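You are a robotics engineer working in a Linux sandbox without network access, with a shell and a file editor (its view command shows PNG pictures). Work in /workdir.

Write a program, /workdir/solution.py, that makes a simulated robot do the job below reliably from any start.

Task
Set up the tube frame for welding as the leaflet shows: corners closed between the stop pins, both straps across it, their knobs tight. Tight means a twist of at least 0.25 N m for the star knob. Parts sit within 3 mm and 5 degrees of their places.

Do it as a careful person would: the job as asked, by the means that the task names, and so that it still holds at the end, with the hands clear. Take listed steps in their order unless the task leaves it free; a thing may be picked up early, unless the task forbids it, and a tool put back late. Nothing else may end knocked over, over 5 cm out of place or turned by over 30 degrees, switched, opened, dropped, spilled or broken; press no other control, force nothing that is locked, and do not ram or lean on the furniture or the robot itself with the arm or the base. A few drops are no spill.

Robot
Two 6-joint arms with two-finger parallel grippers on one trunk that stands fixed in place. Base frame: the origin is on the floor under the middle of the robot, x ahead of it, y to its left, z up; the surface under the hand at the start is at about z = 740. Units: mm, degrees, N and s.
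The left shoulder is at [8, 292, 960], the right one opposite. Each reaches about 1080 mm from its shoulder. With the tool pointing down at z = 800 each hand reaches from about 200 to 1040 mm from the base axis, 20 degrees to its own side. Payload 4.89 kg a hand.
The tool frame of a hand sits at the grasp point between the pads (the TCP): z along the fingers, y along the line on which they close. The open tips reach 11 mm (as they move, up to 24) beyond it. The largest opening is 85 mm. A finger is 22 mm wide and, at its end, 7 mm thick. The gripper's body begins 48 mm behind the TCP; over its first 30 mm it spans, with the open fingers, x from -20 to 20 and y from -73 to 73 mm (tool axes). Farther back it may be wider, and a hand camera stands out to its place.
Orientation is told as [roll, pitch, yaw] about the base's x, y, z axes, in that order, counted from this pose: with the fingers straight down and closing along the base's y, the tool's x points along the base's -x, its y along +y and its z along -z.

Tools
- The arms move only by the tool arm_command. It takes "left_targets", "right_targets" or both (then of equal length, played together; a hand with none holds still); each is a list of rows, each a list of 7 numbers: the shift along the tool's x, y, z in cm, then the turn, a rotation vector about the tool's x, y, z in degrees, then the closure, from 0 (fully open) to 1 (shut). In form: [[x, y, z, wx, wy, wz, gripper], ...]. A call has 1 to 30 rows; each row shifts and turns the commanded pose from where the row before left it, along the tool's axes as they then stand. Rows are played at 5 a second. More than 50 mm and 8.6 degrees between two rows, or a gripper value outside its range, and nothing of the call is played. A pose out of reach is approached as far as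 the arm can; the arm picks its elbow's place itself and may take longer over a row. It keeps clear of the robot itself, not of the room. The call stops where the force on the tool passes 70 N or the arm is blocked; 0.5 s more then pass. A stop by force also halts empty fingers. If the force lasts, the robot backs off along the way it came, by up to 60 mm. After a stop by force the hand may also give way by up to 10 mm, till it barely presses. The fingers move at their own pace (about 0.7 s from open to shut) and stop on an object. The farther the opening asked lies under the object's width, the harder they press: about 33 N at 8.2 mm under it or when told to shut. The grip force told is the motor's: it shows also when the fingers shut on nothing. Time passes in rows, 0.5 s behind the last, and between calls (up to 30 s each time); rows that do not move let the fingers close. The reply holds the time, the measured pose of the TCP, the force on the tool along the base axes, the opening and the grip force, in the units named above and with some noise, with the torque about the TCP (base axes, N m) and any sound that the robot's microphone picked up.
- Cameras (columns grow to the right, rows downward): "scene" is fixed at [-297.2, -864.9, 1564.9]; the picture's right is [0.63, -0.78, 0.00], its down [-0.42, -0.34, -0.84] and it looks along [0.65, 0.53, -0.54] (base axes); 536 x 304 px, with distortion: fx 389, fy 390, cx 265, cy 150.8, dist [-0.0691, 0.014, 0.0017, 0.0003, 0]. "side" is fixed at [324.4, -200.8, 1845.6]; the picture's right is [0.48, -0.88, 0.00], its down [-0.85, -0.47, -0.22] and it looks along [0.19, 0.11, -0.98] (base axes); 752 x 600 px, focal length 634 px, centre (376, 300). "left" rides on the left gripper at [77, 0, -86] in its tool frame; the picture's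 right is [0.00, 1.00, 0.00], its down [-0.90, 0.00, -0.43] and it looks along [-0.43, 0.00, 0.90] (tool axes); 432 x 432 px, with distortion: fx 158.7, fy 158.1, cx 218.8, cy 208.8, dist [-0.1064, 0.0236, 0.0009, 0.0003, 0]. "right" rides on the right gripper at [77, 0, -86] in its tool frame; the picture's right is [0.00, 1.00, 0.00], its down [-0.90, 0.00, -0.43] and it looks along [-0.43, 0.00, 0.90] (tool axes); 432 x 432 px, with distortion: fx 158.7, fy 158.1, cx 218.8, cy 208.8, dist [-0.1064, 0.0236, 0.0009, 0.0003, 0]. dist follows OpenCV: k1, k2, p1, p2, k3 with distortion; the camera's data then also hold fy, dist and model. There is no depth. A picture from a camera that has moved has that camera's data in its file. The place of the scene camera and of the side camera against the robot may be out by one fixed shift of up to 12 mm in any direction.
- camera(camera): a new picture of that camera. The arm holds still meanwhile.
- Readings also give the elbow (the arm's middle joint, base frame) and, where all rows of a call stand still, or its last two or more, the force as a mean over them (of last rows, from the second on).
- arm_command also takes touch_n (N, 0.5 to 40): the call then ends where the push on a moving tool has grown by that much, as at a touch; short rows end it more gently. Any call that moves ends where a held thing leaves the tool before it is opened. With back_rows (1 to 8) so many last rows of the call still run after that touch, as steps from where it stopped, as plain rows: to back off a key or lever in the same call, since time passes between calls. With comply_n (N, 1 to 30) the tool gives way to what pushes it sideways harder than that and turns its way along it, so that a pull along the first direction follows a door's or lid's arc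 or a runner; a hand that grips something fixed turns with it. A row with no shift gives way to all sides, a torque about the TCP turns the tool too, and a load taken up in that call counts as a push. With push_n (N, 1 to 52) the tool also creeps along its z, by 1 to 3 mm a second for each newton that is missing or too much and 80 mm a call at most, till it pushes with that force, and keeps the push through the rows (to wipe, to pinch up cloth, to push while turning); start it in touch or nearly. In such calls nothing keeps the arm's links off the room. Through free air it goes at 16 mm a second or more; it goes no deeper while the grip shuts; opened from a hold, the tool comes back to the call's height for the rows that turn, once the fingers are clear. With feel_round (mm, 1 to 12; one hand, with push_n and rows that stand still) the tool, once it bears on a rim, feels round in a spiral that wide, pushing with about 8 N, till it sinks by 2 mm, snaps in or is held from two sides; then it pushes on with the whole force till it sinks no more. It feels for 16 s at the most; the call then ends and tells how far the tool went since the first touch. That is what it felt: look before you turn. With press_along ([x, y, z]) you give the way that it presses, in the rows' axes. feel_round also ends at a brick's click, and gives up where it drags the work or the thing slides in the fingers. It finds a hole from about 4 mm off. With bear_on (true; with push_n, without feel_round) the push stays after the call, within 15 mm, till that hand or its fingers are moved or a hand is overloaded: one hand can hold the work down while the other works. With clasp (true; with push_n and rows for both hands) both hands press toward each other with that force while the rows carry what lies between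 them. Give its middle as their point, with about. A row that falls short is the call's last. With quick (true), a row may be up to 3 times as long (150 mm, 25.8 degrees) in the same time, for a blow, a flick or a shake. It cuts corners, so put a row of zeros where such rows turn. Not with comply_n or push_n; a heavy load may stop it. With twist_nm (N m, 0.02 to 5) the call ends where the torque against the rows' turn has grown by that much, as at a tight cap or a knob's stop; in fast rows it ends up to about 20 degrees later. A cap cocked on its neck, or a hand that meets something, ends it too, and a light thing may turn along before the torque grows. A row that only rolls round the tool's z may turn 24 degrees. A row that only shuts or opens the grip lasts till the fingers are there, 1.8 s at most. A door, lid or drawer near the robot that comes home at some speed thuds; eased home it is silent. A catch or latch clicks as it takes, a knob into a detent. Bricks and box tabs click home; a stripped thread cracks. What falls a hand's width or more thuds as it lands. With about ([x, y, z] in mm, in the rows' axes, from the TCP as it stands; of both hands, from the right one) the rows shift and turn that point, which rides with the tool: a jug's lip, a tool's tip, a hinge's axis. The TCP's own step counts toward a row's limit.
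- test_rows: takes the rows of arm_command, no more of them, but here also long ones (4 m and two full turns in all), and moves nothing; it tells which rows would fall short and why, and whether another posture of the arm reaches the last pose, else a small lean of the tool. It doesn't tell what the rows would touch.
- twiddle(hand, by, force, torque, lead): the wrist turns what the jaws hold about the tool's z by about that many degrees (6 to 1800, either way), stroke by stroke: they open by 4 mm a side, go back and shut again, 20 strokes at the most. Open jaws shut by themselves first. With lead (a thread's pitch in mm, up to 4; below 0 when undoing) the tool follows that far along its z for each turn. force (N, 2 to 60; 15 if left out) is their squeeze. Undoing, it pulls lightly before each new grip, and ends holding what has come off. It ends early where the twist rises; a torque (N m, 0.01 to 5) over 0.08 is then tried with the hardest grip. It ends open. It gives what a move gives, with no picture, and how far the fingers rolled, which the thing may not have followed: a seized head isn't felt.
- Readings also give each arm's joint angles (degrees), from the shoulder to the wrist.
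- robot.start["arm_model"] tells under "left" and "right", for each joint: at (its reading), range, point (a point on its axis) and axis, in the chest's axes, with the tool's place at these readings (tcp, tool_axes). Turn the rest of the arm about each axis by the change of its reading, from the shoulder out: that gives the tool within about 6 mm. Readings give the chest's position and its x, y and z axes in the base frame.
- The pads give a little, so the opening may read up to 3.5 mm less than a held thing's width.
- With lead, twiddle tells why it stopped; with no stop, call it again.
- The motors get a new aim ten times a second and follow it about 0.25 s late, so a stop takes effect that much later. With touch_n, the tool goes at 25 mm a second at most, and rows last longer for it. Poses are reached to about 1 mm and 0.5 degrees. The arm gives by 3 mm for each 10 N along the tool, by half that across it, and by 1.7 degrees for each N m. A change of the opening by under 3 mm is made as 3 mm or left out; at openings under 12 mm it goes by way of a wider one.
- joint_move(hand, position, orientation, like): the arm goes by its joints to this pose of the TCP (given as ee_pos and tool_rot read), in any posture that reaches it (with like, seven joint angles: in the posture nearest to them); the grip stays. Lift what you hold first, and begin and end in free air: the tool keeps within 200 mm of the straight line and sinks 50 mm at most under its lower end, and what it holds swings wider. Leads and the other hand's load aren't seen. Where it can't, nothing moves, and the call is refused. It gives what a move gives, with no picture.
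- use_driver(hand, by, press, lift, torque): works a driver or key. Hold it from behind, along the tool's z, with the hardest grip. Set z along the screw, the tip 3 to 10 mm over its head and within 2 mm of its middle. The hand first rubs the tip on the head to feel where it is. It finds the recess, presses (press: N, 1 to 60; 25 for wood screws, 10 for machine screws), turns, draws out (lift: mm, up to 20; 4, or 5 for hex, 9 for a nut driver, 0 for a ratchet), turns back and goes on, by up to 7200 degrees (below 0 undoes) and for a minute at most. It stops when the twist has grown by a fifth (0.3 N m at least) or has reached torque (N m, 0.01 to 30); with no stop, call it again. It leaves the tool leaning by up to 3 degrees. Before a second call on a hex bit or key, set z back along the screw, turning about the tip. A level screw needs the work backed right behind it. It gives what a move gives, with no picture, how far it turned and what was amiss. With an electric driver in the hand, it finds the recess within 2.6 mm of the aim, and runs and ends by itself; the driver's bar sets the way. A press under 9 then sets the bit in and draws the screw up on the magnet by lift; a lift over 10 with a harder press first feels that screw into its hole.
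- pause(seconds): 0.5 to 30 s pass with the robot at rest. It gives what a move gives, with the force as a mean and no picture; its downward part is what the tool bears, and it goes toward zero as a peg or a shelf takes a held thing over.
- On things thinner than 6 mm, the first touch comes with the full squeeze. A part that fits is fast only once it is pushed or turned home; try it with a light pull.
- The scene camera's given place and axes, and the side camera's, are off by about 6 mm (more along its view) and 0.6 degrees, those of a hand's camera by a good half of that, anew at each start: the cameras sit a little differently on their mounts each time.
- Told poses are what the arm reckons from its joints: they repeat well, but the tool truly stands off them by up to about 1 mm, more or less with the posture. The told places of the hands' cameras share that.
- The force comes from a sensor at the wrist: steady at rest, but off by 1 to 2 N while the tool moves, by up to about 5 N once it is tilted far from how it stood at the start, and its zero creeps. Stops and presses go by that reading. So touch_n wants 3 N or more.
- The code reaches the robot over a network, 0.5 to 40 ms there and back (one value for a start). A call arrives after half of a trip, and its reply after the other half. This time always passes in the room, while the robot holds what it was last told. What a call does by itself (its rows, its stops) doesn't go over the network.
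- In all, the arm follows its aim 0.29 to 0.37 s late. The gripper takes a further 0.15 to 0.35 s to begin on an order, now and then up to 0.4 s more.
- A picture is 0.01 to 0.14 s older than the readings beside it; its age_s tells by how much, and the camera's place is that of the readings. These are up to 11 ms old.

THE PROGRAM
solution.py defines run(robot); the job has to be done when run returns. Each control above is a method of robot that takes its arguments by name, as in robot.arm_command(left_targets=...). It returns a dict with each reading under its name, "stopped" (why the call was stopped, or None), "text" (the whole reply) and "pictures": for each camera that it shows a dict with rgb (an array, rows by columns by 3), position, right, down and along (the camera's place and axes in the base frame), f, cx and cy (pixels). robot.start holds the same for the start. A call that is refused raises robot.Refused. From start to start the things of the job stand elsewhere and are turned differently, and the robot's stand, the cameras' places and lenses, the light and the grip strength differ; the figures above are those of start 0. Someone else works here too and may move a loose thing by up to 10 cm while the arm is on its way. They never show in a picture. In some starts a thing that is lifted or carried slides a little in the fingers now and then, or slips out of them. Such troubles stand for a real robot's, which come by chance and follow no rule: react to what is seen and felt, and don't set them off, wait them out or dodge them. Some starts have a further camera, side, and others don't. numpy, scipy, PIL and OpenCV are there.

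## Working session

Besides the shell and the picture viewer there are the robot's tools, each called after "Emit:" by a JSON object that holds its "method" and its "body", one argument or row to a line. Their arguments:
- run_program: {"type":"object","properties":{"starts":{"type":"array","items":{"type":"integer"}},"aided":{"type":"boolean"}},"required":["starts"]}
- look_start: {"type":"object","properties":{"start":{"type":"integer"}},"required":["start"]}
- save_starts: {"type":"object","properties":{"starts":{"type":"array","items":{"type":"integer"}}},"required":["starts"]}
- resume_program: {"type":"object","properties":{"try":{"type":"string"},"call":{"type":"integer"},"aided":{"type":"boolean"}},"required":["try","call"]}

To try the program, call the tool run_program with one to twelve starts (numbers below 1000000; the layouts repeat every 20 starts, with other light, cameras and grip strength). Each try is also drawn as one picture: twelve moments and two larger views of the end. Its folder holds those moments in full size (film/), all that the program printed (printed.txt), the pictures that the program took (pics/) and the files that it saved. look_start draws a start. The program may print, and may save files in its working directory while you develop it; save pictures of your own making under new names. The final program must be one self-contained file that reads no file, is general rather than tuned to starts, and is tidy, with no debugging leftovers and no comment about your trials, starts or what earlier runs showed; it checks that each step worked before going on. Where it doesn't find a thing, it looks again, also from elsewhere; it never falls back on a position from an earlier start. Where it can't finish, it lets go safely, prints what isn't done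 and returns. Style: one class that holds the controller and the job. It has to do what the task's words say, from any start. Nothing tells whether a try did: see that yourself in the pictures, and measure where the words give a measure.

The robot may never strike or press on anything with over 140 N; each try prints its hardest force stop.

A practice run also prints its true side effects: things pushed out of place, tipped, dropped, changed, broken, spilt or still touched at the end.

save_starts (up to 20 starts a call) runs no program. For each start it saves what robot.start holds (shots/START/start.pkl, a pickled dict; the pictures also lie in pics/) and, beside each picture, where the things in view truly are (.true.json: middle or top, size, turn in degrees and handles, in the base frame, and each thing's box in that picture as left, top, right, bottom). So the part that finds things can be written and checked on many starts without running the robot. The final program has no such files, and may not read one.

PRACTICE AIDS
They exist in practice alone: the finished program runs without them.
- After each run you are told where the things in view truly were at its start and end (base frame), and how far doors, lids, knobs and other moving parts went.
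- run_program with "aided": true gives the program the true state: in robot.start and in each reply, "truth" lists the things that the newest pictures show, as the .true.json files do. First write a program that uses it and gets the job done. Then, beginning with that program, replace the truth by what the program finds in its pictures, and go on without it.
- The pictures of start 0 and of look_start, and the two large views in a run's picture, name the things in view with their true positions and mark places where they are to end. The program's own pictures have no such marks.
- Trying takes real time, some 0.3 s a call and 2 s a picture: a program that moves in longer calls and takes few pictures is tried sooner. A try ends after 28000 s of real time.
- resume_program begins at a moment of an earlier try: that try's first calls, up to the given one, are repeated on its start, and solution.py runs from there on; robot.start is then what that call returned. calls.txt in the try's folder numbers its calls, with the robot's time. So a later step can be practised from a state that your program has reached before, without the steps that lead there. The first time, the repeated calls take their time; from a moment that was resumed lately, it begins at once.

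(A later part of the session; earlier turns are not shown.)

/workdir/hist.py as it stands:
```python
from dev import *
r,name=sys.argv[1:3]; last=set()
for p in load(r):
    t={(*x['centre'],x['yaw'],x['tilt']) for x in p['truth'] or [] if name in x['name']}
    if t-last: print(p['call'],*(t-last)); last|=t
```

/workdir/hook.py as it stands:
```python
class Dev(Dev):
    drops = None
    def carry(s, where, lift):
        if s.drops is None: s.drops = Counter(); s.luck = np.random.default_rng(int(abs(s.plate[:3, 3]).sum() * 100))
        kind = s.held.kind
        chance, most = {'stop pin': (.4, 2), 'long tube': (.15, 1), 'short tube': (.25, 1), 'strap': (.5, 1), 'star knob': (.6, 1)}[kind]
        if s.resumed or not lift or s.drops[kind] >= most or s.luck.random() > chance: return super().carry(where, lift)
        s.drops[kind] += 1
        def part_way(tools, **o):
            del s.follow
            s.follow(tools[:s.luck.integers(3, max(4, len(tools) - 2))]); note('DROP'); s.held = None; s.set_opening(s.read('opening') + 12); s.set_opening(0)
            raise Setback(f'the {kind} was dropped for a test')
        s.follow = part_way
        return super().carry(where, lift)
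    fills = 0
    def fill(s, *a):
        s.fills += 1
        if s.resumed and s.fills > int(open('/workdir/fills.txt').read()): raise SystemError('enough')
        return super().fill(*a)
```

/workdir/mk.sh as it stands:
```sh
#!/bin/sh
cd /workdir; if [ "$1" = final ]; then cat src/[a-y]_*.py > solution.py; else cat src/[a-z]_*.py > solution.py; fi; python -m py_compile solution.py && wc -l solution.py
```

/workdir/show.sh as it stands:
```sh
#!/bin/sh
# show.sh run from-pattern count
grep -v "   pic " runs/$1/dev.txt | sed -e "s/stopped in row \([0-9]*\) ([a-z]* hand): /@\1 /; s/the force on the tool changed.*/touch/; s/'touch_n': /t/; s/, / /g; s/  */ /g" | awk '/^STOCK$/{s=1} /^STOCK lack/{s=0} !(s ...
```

```bash
cd /workdir && python hist.py 017_start14 long; ./show.sh 017_start14 "FILL" 24 | cut -c1-140
```

```text
404 (682.0, 264.0, 752.0, 5.0, 0) (789.0, 61.0, 784.0, 90.0, 0)
409 (682.0, 263.0, 752.0, 5.0, 0)
411 (640.0, 58.0, 831.0, -90.0, 0)
417 (640.0, 61.0, 784.0, -90.0, 0)
449 (790.0, 61.0, 784.0, 90.0, 0) (640.0, 59.0, 784.0, -90.0, 0)
FILL long tube [-74.3 0. ] after call 402 cpu 1
PLAN 0.8s ('left' 19.1 array([48.46 0. 19.64]) [(10.0 5.0) (10.0 -90.0)] [31 36])
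 c 403 t454 l [730.6 268.0 859.9] [0.0 9.9 5.2] F [-0.5 0.4 0.4] T [-0.05 -0.11 0.01] op 31.6 
 fit long tube [681.63 263.7 752.26] yaw 5.2 tilt 0.0 R e1.00 c0.95 n40 | err [-0.37 -0.3 0.26] yaw 5.0 tilt 0
 c 405 t455 l [729.3 268.4 799.6] [0.1 10.0 5.3] F [-0.3 0.9 0.6] T [-0.14 -0.08 0.0] op 31.6 
 c 406 t457 l {t8} [729.9 268.0 778.2] [0.1 10.0 4.8] F [-0.3 0.9 0.8] T [-0.13 -0.08 0.01] op 31.6 
 c 407 t458 l {t8} [730.4 268.0 772.1] [0.1 10.0 5.3] F [-0.5 0.7 0.5] T [-0.11 -0.11 0.02] op 31.6 
 c 408 t459 l [730.4 268.0 772.2] [0.1 10.0 5.3] F [-1.2 0.9 0.7] T [-0.09 -0.3 0.04] op 24.9 
 fit long tube [681.64 263.59 752.26] yaw 5.2 tilt 0.1 e1.00 c0.83 n25 | err [-0.36 0.59 0.26] yaw 5.0 tilt 0
 fit long tube [682.15 263.64 752.17] yaw 5.2 tilt 0.1 e1.00 c0.83 n25 | err [0.15 0.64 0.17] yaw 5.0 tilt 0
HOLD long tube guess err [-0.35 0.53 0.26] yaw 5.0 tilt 0 tilt 0.1 => chosen err [-0.36 0.59 0.26] tilt 0.1
 c 410 t465 l [640.3 10.3 850.8] [-0.3 9.8 -89.9] F [-0.6 0.2 -4.8] T [-0.24 -0.12 -0.02] op 24.9 
 fit long tube [640.06 59.18 830.69] yaw -89.9 tilt 0.4 e0.94 c0.79 n25 | err [ 0.06 1.18 -0.31] yaw -90.0 tilt 0
 fit long tube [640.04 59.23 830.29] yaw -89.9 tilt 0.4 e0.96 c0.80 n25 | err [ 0.04 1.23 -0.71] yaw -90.0 tilt 0
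HOLD long tube guess err [ 0.13 1.19 -0.31] yaw -90.0 tilt 0 tilt 0.4 => chosen err [ 0.06 1.18 -0.31] tilt 0.4
 fit plate [714.77 60.39 771.56] yaw -0.1 tilt 0.0 e0.96 c0.00 n195
 c 412 t467 l {t10} [646.0 12.1 835.4] [-14.9 9.5 -92.9] F [-0.9 0.5 -4.3] T [-0.28 -0.16 -0.01] op 24.9 
 c 413 t470 l {t8} [640.4 10.6 824.2] [-0.1 10.3 -89.9] F [-0.1 0.1 -4.4] T [-0.16 -0.13 -0.1] op 24.9 
 c 414 t473 l {t12} [640.5 12.5 804.2] [-0.1 10.1 -89.9] F [-0.6 0.2 -3.1] T [-0.12 -0.16 -0.05] op 24.9 @13 touch
 c 415 t474 l [640.5 12.5 804.3] [-0.1 10.1 -89.9] F [-0.9 0.1 -0.3] T [-0.02 -0.14 -0.03] op 36.8 
 c 416 t476 l [640.4 12.6 891.1] [-0.1 10.1 -89.9] F [-0.5 -0.2 -0.6] T [0.03 -0.1 -0.03] op 36.8 
 fit long tube [640.39 61.13 784.26] yaw -90.0 tilt 0.0 R e0.94 c0.96 n40 | err [0.39 0.13 0.26] yaw -90.0 tilt 0
FILL short tube [ 0. -124.] after call 417 cpu 2
PLAN 0.1s ('left' 9.7 array([-29. 0. 14.94]) [(0.0 -1.0) (0.0 -180.0)] [36 36])
 c 418 t480 l [739.8 413.5 843.9] [-0.2 -0.2 -0.9] F [-0.4 0.1 0.0] T [-0.03 -0.09 -0.01] op 36.8 
```

```bash
cd /workdir && cat >> hook.py <<'E'
    def get_ready(s):
        super().get_ready()
        if s.resumed and os.path.exists('/workdir/snag'): s.snags = 2
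E
touch snag; echo 1 > fills.txt; ./mk.sh
```

```text
1579 solution.py
```

Emit:
{"method": "resume_program", "body": {
  "try": "016_start14",
  "call": 402,
  "aided": true
}}

```text
start 14: the program ran to its end; ended at 471 s after 10 calls; force stops 0; side effects: none; picture: runs/018_start14/film.png
truly, at the start (base frame, mm): stop pin middle [575.0, -182.0, 766.0], turned -90.0 degrees; stop pin middle [575.0, -240.0, 766.0], turned -90.0 degrees; stop pin middle [575.0, -298.0, 766.0], turned -90.0 degrees; stop pin middle [635.0, -182.0, 766.0], turned -90.0 degrees; stop pin middle [635.0, -240.0, 766.0], turned -90.0 degrees; stop pin middle [635.0, -298.0, 766.0], turned -90.0 degrees; long mitered tube middle [682.0, 263.0, 752.0], turned 5.0 degrees; short mitered tube middle [711.0, 413.0, 752.0], turned 179.0 degrees; long mitered tube middle [726.0, 367.0, 752.0], turned 1.0 degrees; short mitered tube middle [619.0, 544.0, 752.0], turned 51.0 degrees; clamp strap middle [701.0, -232.0, 745.0], turned -99.0 degrees; clamp strap middle [764.0, -225.0, 745.0], turned -92.0 degrees; star knob middle [844.0, -153.0, 751.0], turned -74.0 degrees; star knob middle [886.0, -255.0, 751.0], turned 8.0 degrees
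truly, at the end (base frame, mm): stop pin middle [715.0, 210.0, 776.0], turned -58.0 degrees; stop pin middle [615.0, -40.0, 776.0], turned -101.0 degrees; stop pin middle [815.0, -40.0, 776.0], turned -61.0 degrees; stop pin middle [815.0, 160.0, 776.0], turned -76.0 degrees; stop pin middle [615.0, 160.0, 776.0], turned -76.0 degrees; stop pin middle [715.0, -90.0, 776.0], turned -73.0 degrees; long mitered tube middle [683.0, 286.0, 752.0], turned 1.0 degrees; short mitered tube middle [711.0, 413.0, 752.0], turned 179.0 degrees; long mitered tube middle [789.0, 61.0, 784.0], turned 90.0 degrees; short mitered tube middle [619.0, 544.0, 752.0], turned 51.0 degrees; clamp strap middle [701.0, -232.0, 745.0], turned -99.0 degrees; clamp strap middle [764.0, -225.0, 745.0], turned -92.0 degrees; star knob middle [844.0, -153.0, 751.0], turned -74.0 degrees; star knob middle [886.0, -255.0, 751.0], turned 8.0 degrees; leaflet middle [1018.0, 7.0, 873.0], turned -93.0 degrees
Traceback (most recent call last):
  File "solution.py", line 1576, in run
    try: job.run()
         ~~~~~~~^^
  File "solution.py", line 1483, in run
    self.work()
    ~~~~~~~~~^^
  File "solution.py", line 1473, in work
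    self.fill(kind, goal)
    ~~~~~~~~~^^^^^^^^^^^^
  File "<string>", line 18, in fill
SystemError: enough
```

```bash
cd /workdir && rm snag; python hist.py 018_start14 long; ./show.sh 018_start14 "FILL" 12 | cut -c1-140; echo 3 > fills.txt; echo "016_start10 84" > resume.txt
```

```text
408 (789.0, 61.0, 784.0, 90.0, 0) (683.0, 286.0, 752.0, 1.0, 0)
FILL long tube [-74.3 0. ] after call 402 cpu 1
PLAN 0.6s ('left' 19.1 array([48.46 0. 19.64]) [(10.0 5.0) (10.0 -90.0)] [31 36])
 c 403 t455 l [682.0 263.0 819.6] [-0.1 0.4 -15.2] F [-0.1 0.4 -0.1] T [-0.07 -0.03 -0.02] op 0.0 
 c 404 t457 l {t5} [681.6 262.7 788.6] [0.3 -0.1 -15.2] F [-0.3 0.2 0.9] T [-0.06 -0.09 -0.02] op 0.0 @8 touch
 c 405 t463 l {'push_n': 15.0} [682.3 288.7 788.4] [-0.2 -0.4 -15.0] F [-0.7 -6.2 15.3] T [-0.08 0.11 0.03] op 0.0 
 c 406 t464 l [681.6 290.2 821.9] [0.2 -0.5 -15.0] F [-0.6 0.1 -0.6] T [-0.04 -0.1 -0.04] op 0.0 
 c 407 t467 l [691.0 391.1 911.8] [0.0 0.2 0.0] F [-0.5 -0.1 0.1] T [-0.01 -0.11 -0.02] op 85.3 
 c 409 t469 l [811.6 290.8 911.8] [0.0 0.2 0.0] F [-0.4 0.4 0.1] T [-0.07 -0.09 0.01] op 85.3 
 c 411 t471 l [691.5 191.4 911.1] [0.1 -0.2 -0.1] F [0.2 0.3 -0.3] T [-0.06 0.01 -0.02] op 85.3 
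STOCK
 SEARCH long tube [682.47 286.24 752.26] yaw 0.8 tilt 0.0 R e0.96 c0.75 n120 | err [-0.53 0.24 0.26] yaw 1.0 tilt 0
STOCK lacking [] gaps []
Traceback (most recent call last):
```

Emit:
{"method": "resume_program", "body": {
  "try": "016_start10",
  "call": 84,
  "aided": true
}}

```text
start 10: the program ran to its end; ended at 251 s after 43 calls; force stops 0; side effects: none; picture: runs/019_start10/film.png
truly, at the start (base frame, mm): stop pin middle [575.0, -282.0, 766.0], turned -90.0 degrees; stop pin middle [575.0, -340.0, 766.0], turned -90.0 degrees; stop pin middle [575.0, -398.0, 766.0], turned -90.0 degrees; stop pin middle [635.0, -282.0, 766.0], turned -90.0 degrees; stop pin middle [635.0, -340.0, 766.0], turned -90.0 degrees; stop pin middle [635.0, -398.0, 766.0], turned -90.0 degrees; long mitered tube middle [680.0, 168.0, 752.0], turned 9.0 degrees; short mitered tube middle [675.0, 311.0, 752.0], turned 166.0 degrees; long mitered tube middle [661.0, 237.0, 752.0], turned -1.0 degrees; short mitered tube middle [791.0, 451.0, 752.0], turned -65.0 degrees; clamp strap middle [706.0, -315.0, 745.0], turned -87.0 degrees; clamp strap middle [766.0, -309.0, 745.0], turned -100.0 degrees; star knob middle [842.0, -268.0, 751.0], turned -90.0 degrees; star knob middle [837.0, -412.0, 751.0], turned -91.0 degrees
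truly, at the end (base frame, mm): stop pin middle [815.0, 60.0, 776.0], turned -73.0 degrees; stop pin middle [575.0, -340.0, 766.0], turned -90.0 degrees; stop pin middle [575.0, -398.0, 766.0], turned -90.0 degrees; stop pin middle [882.0, -336.0, 753.0], turned -90.0 degrees; stop pin middle [635.0, -340.0, 766.0], turned -90.0 degrees; stop pin middle [635.0, -398.0, 766.0], turned -90.0 degrees; long mitered tube middle [680.0, 168.0, 752.0], turned 9.0 degrees; short mitered tube middle [675.0, 311.0, 752.0], turned 166.0 degrees; long mitered tube middle [661.0, 237.0, 752.0], turned -1.0 degrees; short mitered tube middle [791.0, 451.0, 752.0], turned -65.0 degrees; clamp strap middle [706.0, -315.0, 745.0], turned -87.0 degrees; clamp strap middle [766.0, -309.0, 745.0], turned -100.0 degrees; star knob middle [842.0, -268.0, 751.0], turned -90.0 degrees; star knob middle [837.0, -412.0, 751.0], turned -91.0 degrees; leaflet middle [1003.0, -52.0, 873.0], turned -81.0 degrees
Traceback (most recent call last):
  File "solution.py", line 1576, in run
    try: job.run()
         ~~~~~~~^^
  File "solution.py", line 1483, in run
    self.work()
    ~~~~~~~~~^^
  File "solution.py", line 1473, in work
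    self.fill(kind, goal)
    ~~~~~~~~~^^^^^^^^^^^^
  File "<string>", line 18, in fill
SystemError: enough
```

```bash
cd /workdir && python hist.py 019_start10 pin | cut -c1-100; ./show.sh 019_start10 "FILL" 70 | grep -vE "fit|op 8[45]" | head -40 | cut -c1-140; echo 3 > fills.txt; echo "016_start11 381" > resume.txt
```

```text
90 (575.0, -282.0, 766.0, -90.0, 0) (575.0, -340.0, 766.0, -90.0, 0) (575.0, -398.0, 766.0, -90.0, 0
108 (882.0, -336.0, 753.0, -90.0, 90)
119 (575.0, -283.0, 766.0, -90.0, 0)
121 (815.0, 61.0, 803.0, -73.0, 0)
127 (815.0, 60.0, 776.0, -73.0, 0)
FILL stop pin [100. 100.] after call 84 cpu 1
PLAN 0.6s None
PLAN 1.0s None
PLAN 4.0s None
 c 85 t171 r [730.0 -107.3 851.0] [-0.3 -0.1 -30.0] F [-0.1 -0.3 0.2] T [0.03 0.0 0.01] op 0.0 
 c 86 t174 r {t5} [730.9 -107.8 820.8] [0.2 0.0 -30.0] F [-0.1 0.0 0.8] T [-0.02 -0.02 0.02] op 0.0 @8 touch
 c 87 t179 r {'push_n': 15.0} [749.6 -117.2 820.8] [0.6 0.1 -30.0] F [-0.8 2.7 16.4] T [0.09 0.08 -0.01] op 0.0 
 c 88 t181 r [748.5 -118.8 853.2] [0.2 -0.2 -30.0] F [-0.5 0.1 0.0] T [-0.02 -0.08 -0.01] op 0.0 
STOCK
 SEARCH stop pin [ 735.87 -119.21 784.53] yaw 154.1 tilt 90.0 R e0.88 c0.94 n197 | err [0.87 0.79 0.53] yaw -26.0 tilt 90
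STOCK lacking [] gaps []
FILL stop pin [100. 100.] after call 94 cpu 12
PLAN 0.5s None
PLAN 0.9s None
 test every row is in reach
PLAN 1.1s ('right' 13.1 array([25.94 0. 8. ]) [(30.0 64.0) (0.0 -0.0)] [36 36])
 c 96 t200 r [779.6 -131.7 863.1] [30.1 0.2 64.0] F [1.7 0.7 0.5] T [-0.14 0.21 0.09] op 36.3 
 c 98 t202 r [763.8 -124.0 830.9] [29.8 -0.1 63.5] F [1.3 0.6 0.9] T [-0.13 0.14 0.06] op 36.3 
 c 99 t203 r {t8} [754.2 -119.0 813.1] [30.1 0.2 63.5] F [2.0 0.6 0.9] T [-0.13 0.23 0.1] op 36.3 
 c 100 t204 r {t8} [750.8 -118.7 807.5] [30.1 -0.5 63.5] F [2.0 0.5 0.3] T [-0.1 0.26 0.11] op 36.3 
 c 101 t206 r [750.8 -118.7 807.5] [30.1 -0.5 63.5] F [1.9 0.3 0.6] T [-0.08 0.25 0.09] op 23.2 
HOLD stop pin guess err [0.71 0.72 0.58] yaw -26.0 tilt 90 tilt 89.8 => chosen err [0.62 0.86 0.66] tilt 89.9
 c 103 t210 r [891.5 -331.1 791.2] [-0.4 -0.4 0.0] F [-0.4 0.2 -0.8] T [-0.03 -0.07 0.01] op 23.2 
 c 104 t212 r {t4} [890.6 -330.1 779.5] [0.1 -0.3 0.0] F [-0.5 -0.2 0.8] T [0.0 -0.11 0.01] op 23.2 @6 touch
 c 105 t214 r [890.6 -330.1 779.4] [0.1 -0.3 0.0] F [-0.3 0.0 0.1] T [0.0 -0.05 0.0] op 50.5 
 c 106 t215 r [890.2 -330.2 844.1] [0.1 -0.3 0.0] F [-0.2 0.0 -0.5] T [-0.01 -0.03 -0.01] op 50.5 
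STOCK
 SEARCH stop pin [ 883.29 -336.35 752.54] yaw -91.4 tilt 90.0 R e0.79 c0.96 n206 | err [ 1.29 -0.35 -0.46] yaw -90.0 tilt 90
STOCK lacking [] gaps []
FILL stop pin [100. 100.] after call 112 cpu 18
PLAN 0.2s ('right' 6.4 array([ 0. 0. 26.94]) [(0.0 13.0) (0.0 30.0)] [36 36])
 c 113 t227 r [576.4 -281.6 856.5] [0.0 0.0 13.0] F [-0.1 -0.5 0.0] T [0.06 -0.01 0.0] op 36.3 
 c 115 t229 r [575.5 -281.9 821.3] [0.0 0.0 13.0] F [-0.4 -0.4 0.6] T [0.06 -0.05 0.0] op 36.3 
 c 116 t230 r {t8} [575.1 -282.1 800.7] [0.0 0.0 13.5] F [0.0 0.4 0.4] T [-0.06 -0.01 0.01] op 36.3 
 c 117 t231 r {t8} [575.1 -282.8 793.8] [0.0 0.0 13.0] F [-0.7 0.1 0.3] T [-0.02 -0.09 0.0] op 36.3 
 c 118 t233 r [575.1 -282.8 793.8] [0.0 -0.1 13.0] F [-0.8 -0.2 0.2] T [-0.01 -0.11 0.0] op 24.5 
HOLD stop pin guess err [0.32 0.25 0.52] yaw -90.0 tilt 0 tilt 0.0 => chosen err [0.29 0.14 0.52] tilt 0.0
 c 120 t240 r [814.6 60.7 831.9] [0.3 -0.2 30.0] F [-0.5 -0.3 -0.6] T [0.02 -0.07 0.01] op 24.5 
HOLD stop pin guess err [-0.23 -0.15 1.62] yaw -73.0 tilt 0 tilt 0.3 => chosen err [-0.25 -0. 1.62] tilt 0.3
 c 122 t241 r {t10} [815.3 59.5 823.6] [-0.2 -0.1 30.0] F [-0.1 0.3 -1.3] T [-0.06 -0.01 0.01] op 24.5 
```

```bash
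cd /workdir && ls && cat mk.sh && cat hook.py && cat src/z_dev.py && cat resume.txt fills.txt; ls snag 2>/dev/null; wc -l src/*.py
```

```text
__pycache__
base.py
cal.pkl
cam.py
dev.py
e.py
ed.py
es.py
fills.txt
frame.py
hist.py
hold.py
hook.py
mk.sh
mont.py
o.png
off.py
pics
res.pkl
resume.txt
runs
shots
show.sh
solution.py
src
start0
summ.py
t1.py
t10.py
t11.py
t12.py
t13.py
t2.py
t20.py
t21.py
t22.py
t23.py
t24.py
t3.py
t4.py
t5.py
t6.py
t7.py
t8.py
t9.py
tr.py
v
vis0.py
vis1.py
#!/bin/sh
cd /workdir; if [ "$1" = final ]; then cat src/[a-y]_*.py > solution.py; else cat src/[a-z]_*.py > solution.py; fi; python -m py_compile solution.py && wc -l solution.py
class Dev(Dev):
    drops = None
    def carry(s, where, lift):
        if s.drops is None: s.drops = Counter(); s.luck = np.random.default_rng(int(abs(s.plate[:3, 3]).sum() * 100))
        kind = s.held.kind
        chance, most = {'stop pin': (.4, 2), 'long tube': (.15, 1), 'short tube': (.25, 1), 'strap': (.5, 1), 'star knob': (.6, 1)}[kind]
        if s.resumed or not lift or s.drops[kind] >= most or s.luck.random() > chance: return super().carry(where, lift)
        s.drops[kind] += 1
        def part_way(tools, **o):
            del s.follow
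            s.follow(tools[:s.luck.integers(3, max(4, len(tools) - 2))]); note('DROP'); s.held = None; s.set_opening(s.read('opening') + 12); s.set_opening(0)
            raise Setback(f'the {kind} was dropped for a test')
        s.follow = part_way
        return super().carry(where, lift)
    fills = 0
    def fill(s, *a):
        s.fills += 1
        if s.resumed and s.fills > int(open('/workdir/fills.txt').read()): raise SystemError('enough')
        return super().fill(*a)
    def get_ready(s):
        super().get_ready()
        if s.resumed and os.path.exists('/workdir/snag'): s.snags = 2


import pickle, traceback, copy, os, time, glob
np.set_printoptions(suppress=True, precision=2, linewidth=220)
LOG = open('dev.txt', 'w')
def note(*a): print(*a, file=LOG, flush=True)
NAMES = {'stop pin': 'stop pin', 'long mitered tube': 'long tube', 'short mitered tube': 'short tube', 'clamp strap': 'strap', 'star knob': 'star knob'}
class Proxy:
    def __init__(s, r):
        s.r = r; s.start = dict(r.start); s.Refused = r.Refused; s.last = r.start; s.log = []; s.n = 0; s.job = None; s.cmd = {}; s.moves = []
    def camera(s, camera):
        o = s.r.camera(camera=camera); s.n += 1
        p = dict(o['pictures'][camera]); p.update(cam=camera, call=s.n, truth=o.get('truth'), read={k: v for k, v in s.last.items() if k not in ('pictures', 'truth', 'text', 'arm_model')})
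        p['things'] = [(t.kind, t.pose.copy(), t.resting) for t in s.job.things]; p['held'] = s.job.held and (s.job.held.kind, s.job.held.pose.copy())
        s.log.append(p); note('   pic', len(s.log) - 1, 'call', s.n); return o
    def test_rows(s, **k):
        s.n += 1; o = s.r.test_rows(**k); note('   test', o['text'][:150]); return o
    def __getattr__(s, name):
        def f(**k):
            s.n += 1; h = s.job.hand; cmd = s.cmd.get(h); cmd = s.job.tool() if cmd is None else cmd; aim = s.job.tool()
            o = s.last = getattr(s.r, name)(**k)
            for row in k.get(h + '_targets', []): st = pose(10 * np.array(row[:3]), row[3:6]); cmd = cmd @ st; aim = aim @ st
            now = FrameSetter.tool(SimpleNamespace(reading=o), h); plain = name == 'arm_command' and not o['stopped'] and 'push_n' not in k
            s.cmd[h] = cmd if plain else None; s.moves.append((s.n, h, k, cmd, aim, now, plain, {a: b for a, b in o.items() if a not in ('pictures', 'truth')}))
            note('     c', s.n, 't%.0f' % o['time_s'], h[0], {a: b for a, b in k.items() if 'targets' not in a and a != 'hand'} or '', o[h + '_ee_pos'], o[h + '_tool_rot'], 'F', o[h + '_contact_force'], 'T', o[h + '_wrist_torque'], 'op', o[h + '_opening'], (o['stopped'] or '')[:70],
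                 {a: b for a, b in o.items() if 'went' in a or 'rolled' in a or 'sound' in a} or '')
            return o
        return f
def tell(t):
    m = t.pose; s = '%s %s yaw %.1f tilt %.1f %s e%.2f c%.2f n%d' % (t.kind, m[:3, 3], np.degrees(np.arctan2(m[1, 0], m[0, 0])), tilt(m[:3, 2]), 'R' * t.resting, t.edge_match, t.colour_match, t.edges_seen)
    T = [x for x in (P.log and P.log[-1]['truth'] or []) if NAMES.get(x['name']) == t.kind]
    if T:
        x = min(T, key=lambda x: norm(m[:3, 3] - x['centre'])); s += ' | err %s yaw %s tilt %s' % (m[:3, 3] - x['centre'], x['yaw'], x['tilt'])
    return s
DEPTH = [0]
def traced(f, name):
    def g(*a, **k):
        DEPTH[0] += 1
        try: r = f(*a, **k)
        finally: DEPTH[0] -= 1
        if not DEPTH[0] and r.edges_seen: note('  ', name, tell(r))
        return r
    return g
fit = traced(fit, 'fit'); search = traced(search, 'SEARCH'); search_standing = traced(search_standing, 'SEARCH')
STATES = {}
class Dev(FrameSetter):
    resumed = False
    def snapshot(s, what):
        STATES[round(s.reading['time_s'], 1), P.n] = dict(tool=s.tool(), base=s.base, opening=dict(s.opening), mount=dict(s.mount), white=dict(s.white), hand=s.hand, spots=s.spots, tight=set(s.tight), tries=[s.tries[id(g)] for G in STEPS.values() for g in G], things=[(t.kind, t.pose.copy(), t.resting) for t in s.things], held=s.held and (s.held.kind, s.held.pose.copy()), what=what)
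    def fill(s, kind, goal):
        s.snapshot('fill'); note('FILL', kind, goal[:2, 3], 'after call', P.n, 'cpu %.0f' % time.process_time())
        try: return super().fill(kind, goal)
        except Setback as e: note('SETBACK', e); raise
    def recover(s):
        s.snapshot('recover'); note('RECOVER after call', P.n); return super().recover()
    def plan(s, *a):
        t = time.process_time(); p = super().plan(*a)
        note('PLAN %.1fs' % (time.process_time() - t), p and (p.hand, round(float(p.cost), 1), p.grip[:3, 3], [(tilt(-(q @ p.grip)[:3, 2]).round().item(), s.posture(p.hand, q @ p.grip).yaw.round().item()) for q in p.poses], [int(o) for o in p.openings])); return p
    def check_hold(s, view, *a):
        g = new_thing(s.held.kind, view.tool @ s.held.pose)
        try: super().check_hold(view, *a)
        finally: note('HOLD', g.kind, 'guess', tell(g).split('|')[-1], 'tilt %.1f' % tilt(g.pose[:3, 2]), '=> chosen', tell(new_thing(g.kind, view.tool @ s.held.pose)).split('|')[-1].split('yaw')[0], 'tilt %.1f' % tilt((view.tool @ s.held.pose)[:3, 2]))
    def take_stock(s, *a):
        note('STOCK'); r = super().take_stock(*a); note('STOCK lacking', s.lacking(), 'gaps', [round(float(t.gap), 1) for t in s.things if t.gap]); return r
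    def get_ready(s):
        if not s.resumed: super().get_ready()
        elif s.what == 'recover': s.recover()
if os.path.exists('/workdir/hook.py'): exec(open('/workdir/hook.py').read())
def run(robot):
    global P
    P = Proxy(robot); resumed = robot.start['time_s'] > 5
    if resumed: P.start['arm_model'] = pickle.load(open('/workdir/shots/0/start.pkl', 'rb'))['arm_model']
    P.job = job = Dev(P)
    if resumed:
        d, n = open('/workdir/resume.txt').read().split(); S = pickle.load(open(f'/workdir/runs/{d}/states.pkl', 'rb'))
        st = [v for k, v in S.items() if k[1] == int(n)][0]; P.n = int(n); st.pop('tool')
        vars(job).update(st); job.things = [new_thing(*t) for t in st['things']]; job.held = st['held'] and new_thing(*st['held']); job.resumed = True
        job.tries = Counter(dict(zip([id(g) for G in STEPS.values() for g in G], [1] * 14)))
    try: job.run()
    except Exception: traceback.print_exc(); traceback.print_exc(file=LOG)
    pickle.dump(P.log, open('log.pkl', 'wb')); pickle.dump(P.moves, open('moves.pkl', 'wb')); pickle.dump(STATES, open('states.pkl', 'wb'))
    pickle.dump((job.mount, job.white, job.plate), open('cal.pkl', 'wb')); LOG.flush()
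016_start11 381
3
  383 src/a_geometry.py
  433 src/b_vision.py
  681 src/d_job.py
   82 src/z_dev.py
 1579 total
```

```bash
cd /workdir && sed -n 1,430p src/d_job.py
```

```text
# ----------------------------------------------------------------- the job

class Setback(Exception):
    """A step did not work out as planned."""


class FrameSetter:
    def __init__(self, robot):
        self.robot = robot
        self.reading = robot.start
        self.base = {hand: np.add(robot.start["chest position"], robot.start["arm_model"][hand]["point"][0])
                     for hand in SIDE}
        self.opening = dict.fromkeys(SIDE, FULL_OPENING)
        self.mount = dict.fromkeys(SIDE, np.eye(4))
        self.white = dict.fromkeys(SIDE, np.zeros(3))
        self.rng = np.random.default_rng(0)
        self.hand = "right"     # the hand at work; the other one is parked
        self.held = None        # the part in that hand, with its pose in the tool's frame
        self.things = []        # all else that is known to be on the table, the plate first
        self.spots = None       # points of the table among the things, for setting parts down
        self.tries = Counter()  # how often each place has been tried
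        self.snags = 0          # how many grips in a row have come to nothing
        self.tight = set()      # the studs whose knobs are tight, by their y on the plate

    @property
    def plate(self):
        return self.things[0].pose

    @property
    def table(self):
        return self.plate[2, 3] - PLATE_HEIGHT

    # ---- the arms

    def read(self, name):
        return np.array(self.reading[f"{self.hand}_{name}"], float)

    def tool(self, hand=None):
        hand = hand or self.hand
        turn = Rotation.from_euler("xyz", self.reading[f"{hand}_tool_rot"], degrees=True)
        return pose(self.reading[f"{hand}_ee_pos"], turn.as_rotvec(degrees=True)) @ DOWN

    def posture(self, hand, tools):
        """For tool poses: their lean, their yaw within the wrist's range, the wrist's twist and the arm's stretch."""
        fingers = tools[..., :3, 2]
        lean = -righting(-fingers)
        upright = pose(turn=-lean) @ tools @ DOWN
        arm = tools[..., :3, 3] - WRIST_BACK * fingers - self.base[hand]
        bearing = np.degrees(np.arctan2(arm[..., 1], arm[..., 0]))
        twist = (np.degrees(np.arctan2(upright[..., 1, 0], upright[..., 0, 0])) - bearing + 180) % 360 - 180
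        link = unit(np.cross(fingers, np.cross(UP, arm)))
        return SimpleNamespace(lean=lean, yaw=bearing + twist, twist=twist,
                               stretch=norm(arm - WRIST_LINK * link, axis=-1))

    def way(self, hand, start, end, step=49, turn=8):
        """The poses after start up to end, on a straight line, with the wrist keeping off its stop."""
        ends = [(tool, self.posture(hand, tool)) for tool in (start, end)]
        a, b = (np.r_[tool[:3, 3], posture.lean, posture.yaw] for tool, posture in ends)
        gap = b - a
        count = int(max(norm(gap[:3]) / step, (norm(gap[3:6]) + abs(gap[6])) / turn)) + 1
        between = np.linspace(a, b, count + 1)[1:]
        return pose(between[:, :3], between[:, 3:6]) @ spin(between[:, 6]) @ DOWN

    def rows(self, hand, tools, **limits):
        path = [self.tool(hand)]
        for tool in tools:
            path.extend(self.way(hand, path[-1], tool, **limits))
        steps = inv(path[:-1]) @ np.array(path[1:])
        closure = np.full(len(steps), 1 - self.opening[hand] / FULL_OPENING)
        return np.c_[steps[:, :3, 3] / 10, turn_of(steps), closure].tolist()

    def follow(self, tools, **options):
        """Move through these poses; gives why the arm stopped early, or None."""
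        rows = self.rows(self.hand, tools)
        for first in range(0, len(rows), 30):
            self.reading = self.robot.arm_command(**{f"{self.hand}_targets": rows[first:first + 30]}, **options)
            stopped = self.reading["stopped"]
            if self.held and ("left the tool" in (stopped or "") or self.read("opening") < 6):
                kind, self.held = self.held.kind, None
                raise Setback(f"the {kind} slipped out of the fingers")
            if stopped:
                return stopped
        return None

    def set_opening(self, opening):
        self.opening[self.hand] = float(np.clip(opening, 0, FULL_OPENING))
        self.follow([self.tool()])

    def upward(self, tool):
        """The way up along the pads' faces."""
        return unit(UP - tool[2, 1] * tool[:3, 1])

    def raised(self, tool, margin):
        """The pose, raised until the hand and its load keep this far from everything."""
        if not self.things:
            return tool
        openings = [self.read("opening")] + [self.opening[self.hand]] * (not self.held)
        cloud = np.concatenate([gripper_points(int(opening)) for opening in openings])
        if self.held:
            cloud = np.r_[cloud, transform(self.held.pose, self.held.shape.skin)]
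        while (lack := margin - room(self.things, transform(tool, cloud))) > 0:
            tool = moved(tool, max(lack, 2) * UP)
        return tool

    def travel(self, end, step=45, margin=24):
        """Go up, over whatever is in the way, and down to this pose."""
        start = self.tool()
        tools = np.array([self.raised(tool, margin) for tool in [start, *self.way(self.hand, start, end, step, 7.5)]])
        rows_apart = np.abs(np.subtract.outer(range(len(tools)), range(len(tools))))
        tools[:, 2, 3] = (tools[:, 2, 3] - 0.4 * step * np.maximum(rows_apart - 1, 0)).max(1)
        rise, sink = self.way(self.hand, start, tools[0], step), self.way(self.hand, tools[-1], end, step)
        stopped = self.follow([*rise, *tools, tools[-1], *sink])
        if stopped:
            raise Setback(stopped)
        if norm(self.tool()[:3, 3] - end[:3, 3]) > 10:
            raise Setback("the hand did not get where it was sent")

    def park(self):
        rest = pose(self.base[self.hand] + (440, 140 * SIDE[self.hand], 70)) @ DOWN
        if norm(self.tool()[:3, 3] - rest[:3, 3]) > 20:
            self.travel(rest)

    def use(self, hand):
        if hand != self.hand:
            self.park()
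            self.hand = hand

    def reachable(self, hand, tool):
        """Ask the robot about a leaning pose; the stretch and the twist tell all about an upright one."""
        if tilt(-tool[:3, 2]) < 17:
            return True
        if hand != self.hand:
            self.park()
        rows = self.rows(hand, [tool], step=300, turn=30)
        return "every row is in reach" in self.robot.test_rows(**{f"{hand}_targets": rows})["text"]

    # ---- looking

    def look(self):
        picture = self.robot.camera(camera=self.hand)["pictures"][self.hand]
        return make_view(picture, self.mount[self.hand], self.white[self.hand], self.tool(), self.read("opening"))

    def look_from(self, tool):
        """A picture, with the fingers open, from this pose or the nearest one that is free and in reach."""
        self.opening[self.hand] = FULL_OPENING
        place = (inv(self.plate) @ tool)[:2, 3] if self.things else np.zeros(2)
        tool = moved(tool, np.r_[np.clip(place, TABLE[0] + 120, TABLE[1] - 120) - place, 0])
        inward = unit((self.base[self.hand] - tool[:3, 3]) * (1, 1, 0))
        while self.posture(self.hand, self.raised(tool, 24)).stretch > ARM_LENGTH - 10:
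            tool = moved(tool, 15 * inward)
        self.travel(self.raised(tool, 24))
        return self.look()

    def find_plate(self):
        """Look along the table for the grid of holes, then from right above it."""
        for y in (0, 250, -200):
            where = np.array([660, y, 770.0])
            for _ in range(3):
                found = find_grid(self.look_from(pose(where + (20, 0, 200)) @ DOWN), where[2])
                if found is None:
                    break
                plate, lead = found
                if lead >= 3:
                    return plate if plate[0, 0] > 0 else plate @ spin(180)
                where = plate[:3, 3]
        raise Setback("the plate was not found")

    def calibrate(self, plate):
        """Find how this hand's camera sits, and its white, from views of the plate; gives the plate's pose."""
        for lift in (0, 25, 50):
            views = [self.look_from(pose(plate[:3, 3] + shift + lift * UP, turn) @ DOWN)
                     for shift, turn in CALIBRATION_STANCES]
            mount, where, error = solve_mount(views, plate)
            if error < 0.25:
                steel = transform(where, HOLES + (14, 14, 0))
                white = np.median([sample(view.log, project(view, steel)) for view in views], (0, 1))
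                self.mount[self.hand], self.white[self.hand] = mount, white - white[1]
                return where
        raise Setback("the hand camera could not be calibrated")

    def survey(self):
        """Pictures of this hand's side of the table."""
        mirror = np.array([1, SIDE[self.hand], 1])
        return [self.look_from(pose(self.plate[:3, 3] + mirror * shift, turn) @ DOWN) for shift, turn in SURVEY_STANCES]

    def look_round(self, point):
        """Three pictures of a place, from different sides."""
        above = np.r_[point[:2], self.plate[2, 3] + 140]
        stretch = {hand: self.posture(hand, pose(above + (110, 0, 0)) @ DOWN).stretch for hand in SIDE}
        if stretch[self.hand] > ARM_LENGTH:
            self.use(min(stretch, key=stretch.get))
        return [self.look_from(pose(above + shift) @ DOWN) for shift in ((10, 100, 0), (130, 0, 0), (10, -100, 0))]

    def area(self, middle=None):
        """Places to search, as x, y and z in the plate's frame: all the table, or a part round a point."""
        corners = TABLE
        if middle is not None:
            corners = np.clip(transform(inv(self.plate), middle[None])[:, :2] + [[-260], [260]], *TABLE)
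        return [np.arange(low, high, AREA_STEP) for low, high in [*corners.T, (6 - PLATE_HEIGHT, 64)]]

    def lacking(self):
        """The kinds of all things whose whereabouts aren't known, one entry for each."""
        needed = Counter({"block": 1, **{kind: len(goals) for kind, goals in STEPS.items()}})
        return list((needed - Counter(thing.kind for thing in self.things)).elements())

    def others(self, thing):
        return [other for other in self.things if other is not thing]

    def forget(self, thing):
        self.things = self.others(thing)

    def take_stock(self, views, area, good=certain):
        """Check the known things against new pictures and search these for the rest; gives the doubtful finds."""
        for thing in [thing for thing in self.things if thing.kind in ("block", *STEPS)]:
            others = self.others(thing)
            if len(list(mitres(thing, others))) == 2:
                seen = fit(thing, views, others, FRAMED, thing.pose[:3, :3])
            else:
                seen = fit(thing, views, others, RESTING if thing.resting else FREE)
            close = [view for view in views if nearness(view, thing.pose[:3, 3]) > 0.7
                     and sample(view.free, project(view, thing.pose[:3, 3]))]
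            if len(close) < 2 or seen.edges_seen < 40:
                continue
            if likeness(seen) < (0.7 if self.goal_of(thing) is not None else 1.05):
                self.forget(thing)
            elif convincing(seen):
                thing.pose = seen.pose
        doubtful = []
        for kind in self.lacking():
            found = search(kind, views, self.things + [find for find in doubtful if find.kind == kind], area, self.rng)
            (self.things if good(found) else doubtful).append(found)
        for thing in self.things:
            thing.gap = widest_gap(thing, views, self.others(thing))
        return doubtful

    def complete_stock(self, doubtful):
        """Look closer at doubtful finds, then over the whole table, until no part is missing."""
        for everywhere in (False, True):
            if everywhere and self.lacking():
                views = self.look_round(self.plate[:3, 3])
                for hand in sorted(SIDE, key=self.hand.__ne__):
                    self.use(hand)
                    views += self.survey()
                doubtful = self.take_stock(views, self.area())
            for find in doubtful:
                if find.kind in self.lacking() and find.colour_match > 0.2:
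                    place = find.pose[:3, 3]
                    self.take_stock(self.look_round(place), self.area(place), convincing if everywhere else certain)

    def look_again(self, point):
        self.complete_stock(self.take_stock(self.look_round(point), self.area(point)))

    def get_ready(self):
        """Find the plate, calibrate both cameras, and find everything on the table."""
        self.use("left")
        self.things = [new_thing("plate", self.find_plate())]
        plates, views = [], []
        for hand in SIDE:
            self.use(hand)
            plates.append(self.calibrate(self.plate))
            self.things[0].pose = pose(np.mean(plates, 0)[:3, 3], turn_of(np.mean(plates, 0)))
            views += self.survey()
        for kind in ("leaflet", "tin"):
            found = search_standing(kind, views, self.things, self.area(), self.rng)
            if likeness(found) > 0.75:
                self.things.append(found)
        self.complete_stock(self.take_stock(views, self.area()))
        corners = np.concatenate([transform(thing.pose, thing.shape.points) for thing in self.things])[:, :2]
        spots = grid(*[np.arange(low, high, 20) for low, high in zip(corners.min(0), corners.max(0))], [self.table])
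        self.spots = spots[Delaunay(corners).find_simplex(spots[:, :2]) >= 0]

    # ---- choosing a grip

    def effort(self, hand, tools, openings, floor):
        """How awkward each of these tool poses is for an arm; infinite where it can't be taken."""
        corners = np.array([gripper_corners(opening) for opening in openings])
        lowest = (tools[..., 2, :3] @ corners.transpose(0, 2, 1)).min(-1) + tools[..., 2, 3]
        slant = tilt(-tools[..., :3, 2])
        possible = (slant < 62) & (lowest > floor + 1.2)
        cost = np.full(possible.shape, np.inf)
        if possible.any():
            posture = self.posture(hand, tools[possible])
            cost[possible] = np.where(
                (np.abs(posture.twist) < 155) & (posture.stretch < ARM_LENGTH),
                slant[possible] / 5 + np.abs(posture.twist) / 90 + 2 * ramp(posture.stretch, 770, ARM_LENGTH), np.inf)
        return cost

    @staticmethod
    def crowding(tool, width, things):
        """The cost of tight quarters for a grip at this pose, and the opening to use there."""
        for play, cost in ((11, 0), (6, 4)):
            least = clearance(things, transform(tool, gripper_points(width + play))).min()
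            if least > 0.8:
                return cost + 3 * ramp(least, 5, 0.8), width + play
        return np.inf, None

    def best_grip(self, hand, grips, stations, things, limit=np.inf):
        """The cheapest grip that serves each station, given as (the part's possible poses, the floor's height)."""
        tools, widths, grip_cost = (np.array(column) for column in zip(*grips))
        costs = [self.effort(hand, poses[None] @ tools[:, None], widths + 5, floor) for poses, floor in stations]
        openings = {}
        for _ in range(1200):
            total = grip_cost + sum(cost.min(1, initial=np.inf) for cost in costs)
            best = total.argmin()
            if not total[best] < limit:
                break
            choices = [(k, cost[best].argmin()) for k, cost in enumerate(costs)]
            poses = [stations[k][0][i] for k, i in choices]
            if unchecked := [(k, i) for k, i in choices if (k, best, i) not in openings]:
                k, i = unchecked[0]
                extra, openings[k, best, i] = self.crowding(poses[k] @ tools[best], widths[best], things)
                costs[k][best, i] += extra
            elif beyond := [(k, i) for k, i in choices if not self.reachable(hand, poses[k] @ tools[best])]:
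                k, i = beyond[0]
                costs[k][best, i] = np.inf
            else:
                return SimpleNamespace(hand=hand, grip=tools[best], width=widths[best], cost=total[best],
                                       poses=poses, openings=[openings[k, best, i] for k, i in choices])
        return None

    def plan(self, parts, goals, floor):
        """The best way for either hand to bring one of these parts to one of these poses, or None."""
        best = None
        for hand, part in product(sorted(SIDE, key=self.hand.__ne__), parts):
            if self.covers(part):
                continue
            extra = 3 * (hand != self.hand) + norm(part.pose[:3, 3] - self.plate[:3, 3]) / 100
            grips = [(tool, width, cost + extra) for tool, width, cost in part.shape.grips]
            stations = [(part.pose @ part.shape.same, self.table), (goals, floor)]
            option = self.best_grip(hand, grips, stations, self.others(part), best.cost if best else np.inf)
            if option:
                option.part, best = part, option
        return best

    def lay_bys(self, model, lean, others, near):
        """Poses on free bits of the table for a part that leans so far from upright."""
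        poses = []
        for turn in (spin(np.arange(0, 360, 30))[:, None] @ pose(turn=np.outer((lean, -lean), model.lean_axis))).reshape(-1, 4, 4):
            skin = transform(turn, model.skin)
            places = self.spots + (0.5 - skin[:, 2].min()) * UP
            room = clearance(others, places[:, None] + skin[::len(skin) // 40]).min(1)
            merit = np.where(room > 10, room - norm(places - near, axis=1) / 12, -np.inf)
            poses += [moved(turn, places[k]) for k in np.argsort(-merit)[[0, 8]] if room[k] > 10]
        return np.array(poses).reshape(-1, 4, 4)

    # ---- handling a part

    def pick(self, plan):
        """Take a last look at the part from just above it, then grip it."""
        part = plan.part
        part.pose = plan.poses[0]
        self.use(plan.hand)
        self.opening[self.hand] = plan.openings[0]
        up = self.upward(part.pose @ plan.grip)
        self.travel(moved(part.pose @ plan.grip, (60 + part.shape.radius / 5) * up))
        seen = fit(part, [self.look()], self.things, RESTING if part.resting else ASKEW)
        self.forget(part)
        if not convincing(seen) or (misfit(seen, part.pose) > (6, 8)).any():
            raise Setback(f"the {part.kind} is not where it was seen")

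        target = seen.pose @ plan.grip
        stopped = (self.follow([moved(target, height * up) for height in (50, 34, 28)])
                   or self.follow([moved(target, height * up) for height in (22, 14, 7)], touch_n=8)
                   or self.follow([moved(target, height * up) for height in (3, 1, 0)], touch_n=8))
        self.snags += 1
        if stopped and norm(self.tool()[:3, 3] - target[:3, 3]) > 2.5:
            raise Setback(f"the fingers met something on their way to the {part.kind}")
        self.set_opening(0)
        if abs(self.read("opening") - plan.width) > 4:
            raise Setback(f"the fingers did not close on the {part.kind}")
        self.held = new_thing(part.kind, between_pads(inv(self.tool()) @ seen.pose, plan.grip))
        try:
            self.check_hold(self.look(), SHIFTED)
        except Setback:
            self.held = None
            raise
        self.pull_out()
        self.snags = 0

    def pull_out(self):
        """Draw the held part along the table, if need be, until the plate's edge is no longer over it."""
        tool = moved(self.tool(), 2.5 * UP)
        skin = transform(tool @ self.held.pose, self.held.shape.skin)
        shadow = np.c_[skin[:, :2], np.full(len(skin), self.plate[2, 3] - 6)]
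        if skin[:, 2].mean() > self.plate[2, 3] - 12 or clearance(self.things[:1], shadow).min() > 4:
            return
        cloud = np.r_[skin, transform(tool, gripper_points(int(self.read("opening"))))]
        ways = []
        for direction in ring(1, 0):
            shifts = np.arange(0, 200, 5)[:, None] * direction
            free = clearance(self.things[:1], shadow + shifts[:, None]).min(1) > 8
            if free.any():
                shifts = shifts[:free.argmax() + 1]
                squeeze = ramp(clearance(self.things, cloud + shifts[:, None]).min(1), 2, -8)
                ways.append((len(shifts) + 10 * squeeze.sum(), shifts))
        shifts = min(ways, key=lambda way: way[0])[1]
        if self.follow([moved(tool, shift) for shift in shifts], touch_n=15):
            kind, self.held = self.held.kind, None
            raise Setback(f"the {kind} does not come out from under the plate")

    def check_hold(self, view, doubt):
        """See how the part sits in the fingers; doubt tells in which ways it may have moved there."""
        guess = new_thing(self.held.kind, view.tool @ self.held.pose)
        axes = view.tool[:3, :3]
        firm = fit(guess, [view], self.things, FIRM, axes, (2, 2, 2))
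        loose = fit(guess, [view], self.things, doubt, axes, (12, 9, 6, 4, 3, 2, 2, 2))
        seen = loose if loose.edge_match > firm.edge_match + 0.15 or misfit(firm, guess.pose)[0] > 1.2 else firm
        if seen.edge_match < seen.shape.least_match:
            raise Setback(f"the {seen.kind} is not seen in the fingers as it should be")
        self.held.pose = inv(view.tool) @ seen.pose

    def carry(self, where, lift):
        """Bring the held part over a pose, gently."""
        margin = 9 + self.held.shape.radius / 12
        self.travel(moved(where, (lift + margin) * UP) @ inv(self.held.pose), 18, margin)

    def lower(self, where, heights, touch, dip=0):
        """Take the held part down through these heights over a pose; gives the height at which it ends."""
        depth, axis = self.held.shape.depth, np.cross(UP, where[:3, 1])
        path = [moved(where, height * UP, dip * ramp(height, depth - 4, depth) * axis) for height in heights]
        self.follow(path @ inv(self.held.pose), touch_n=touch)
        return self.height_over(where)

    def height_over(self, where):
        return (self.tool() @ self.held.pose)[2, 3] - where[2, 3]

    def insert(self, goal):
        """Bring the held part home to a pose, given in the plate's frame."""
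```

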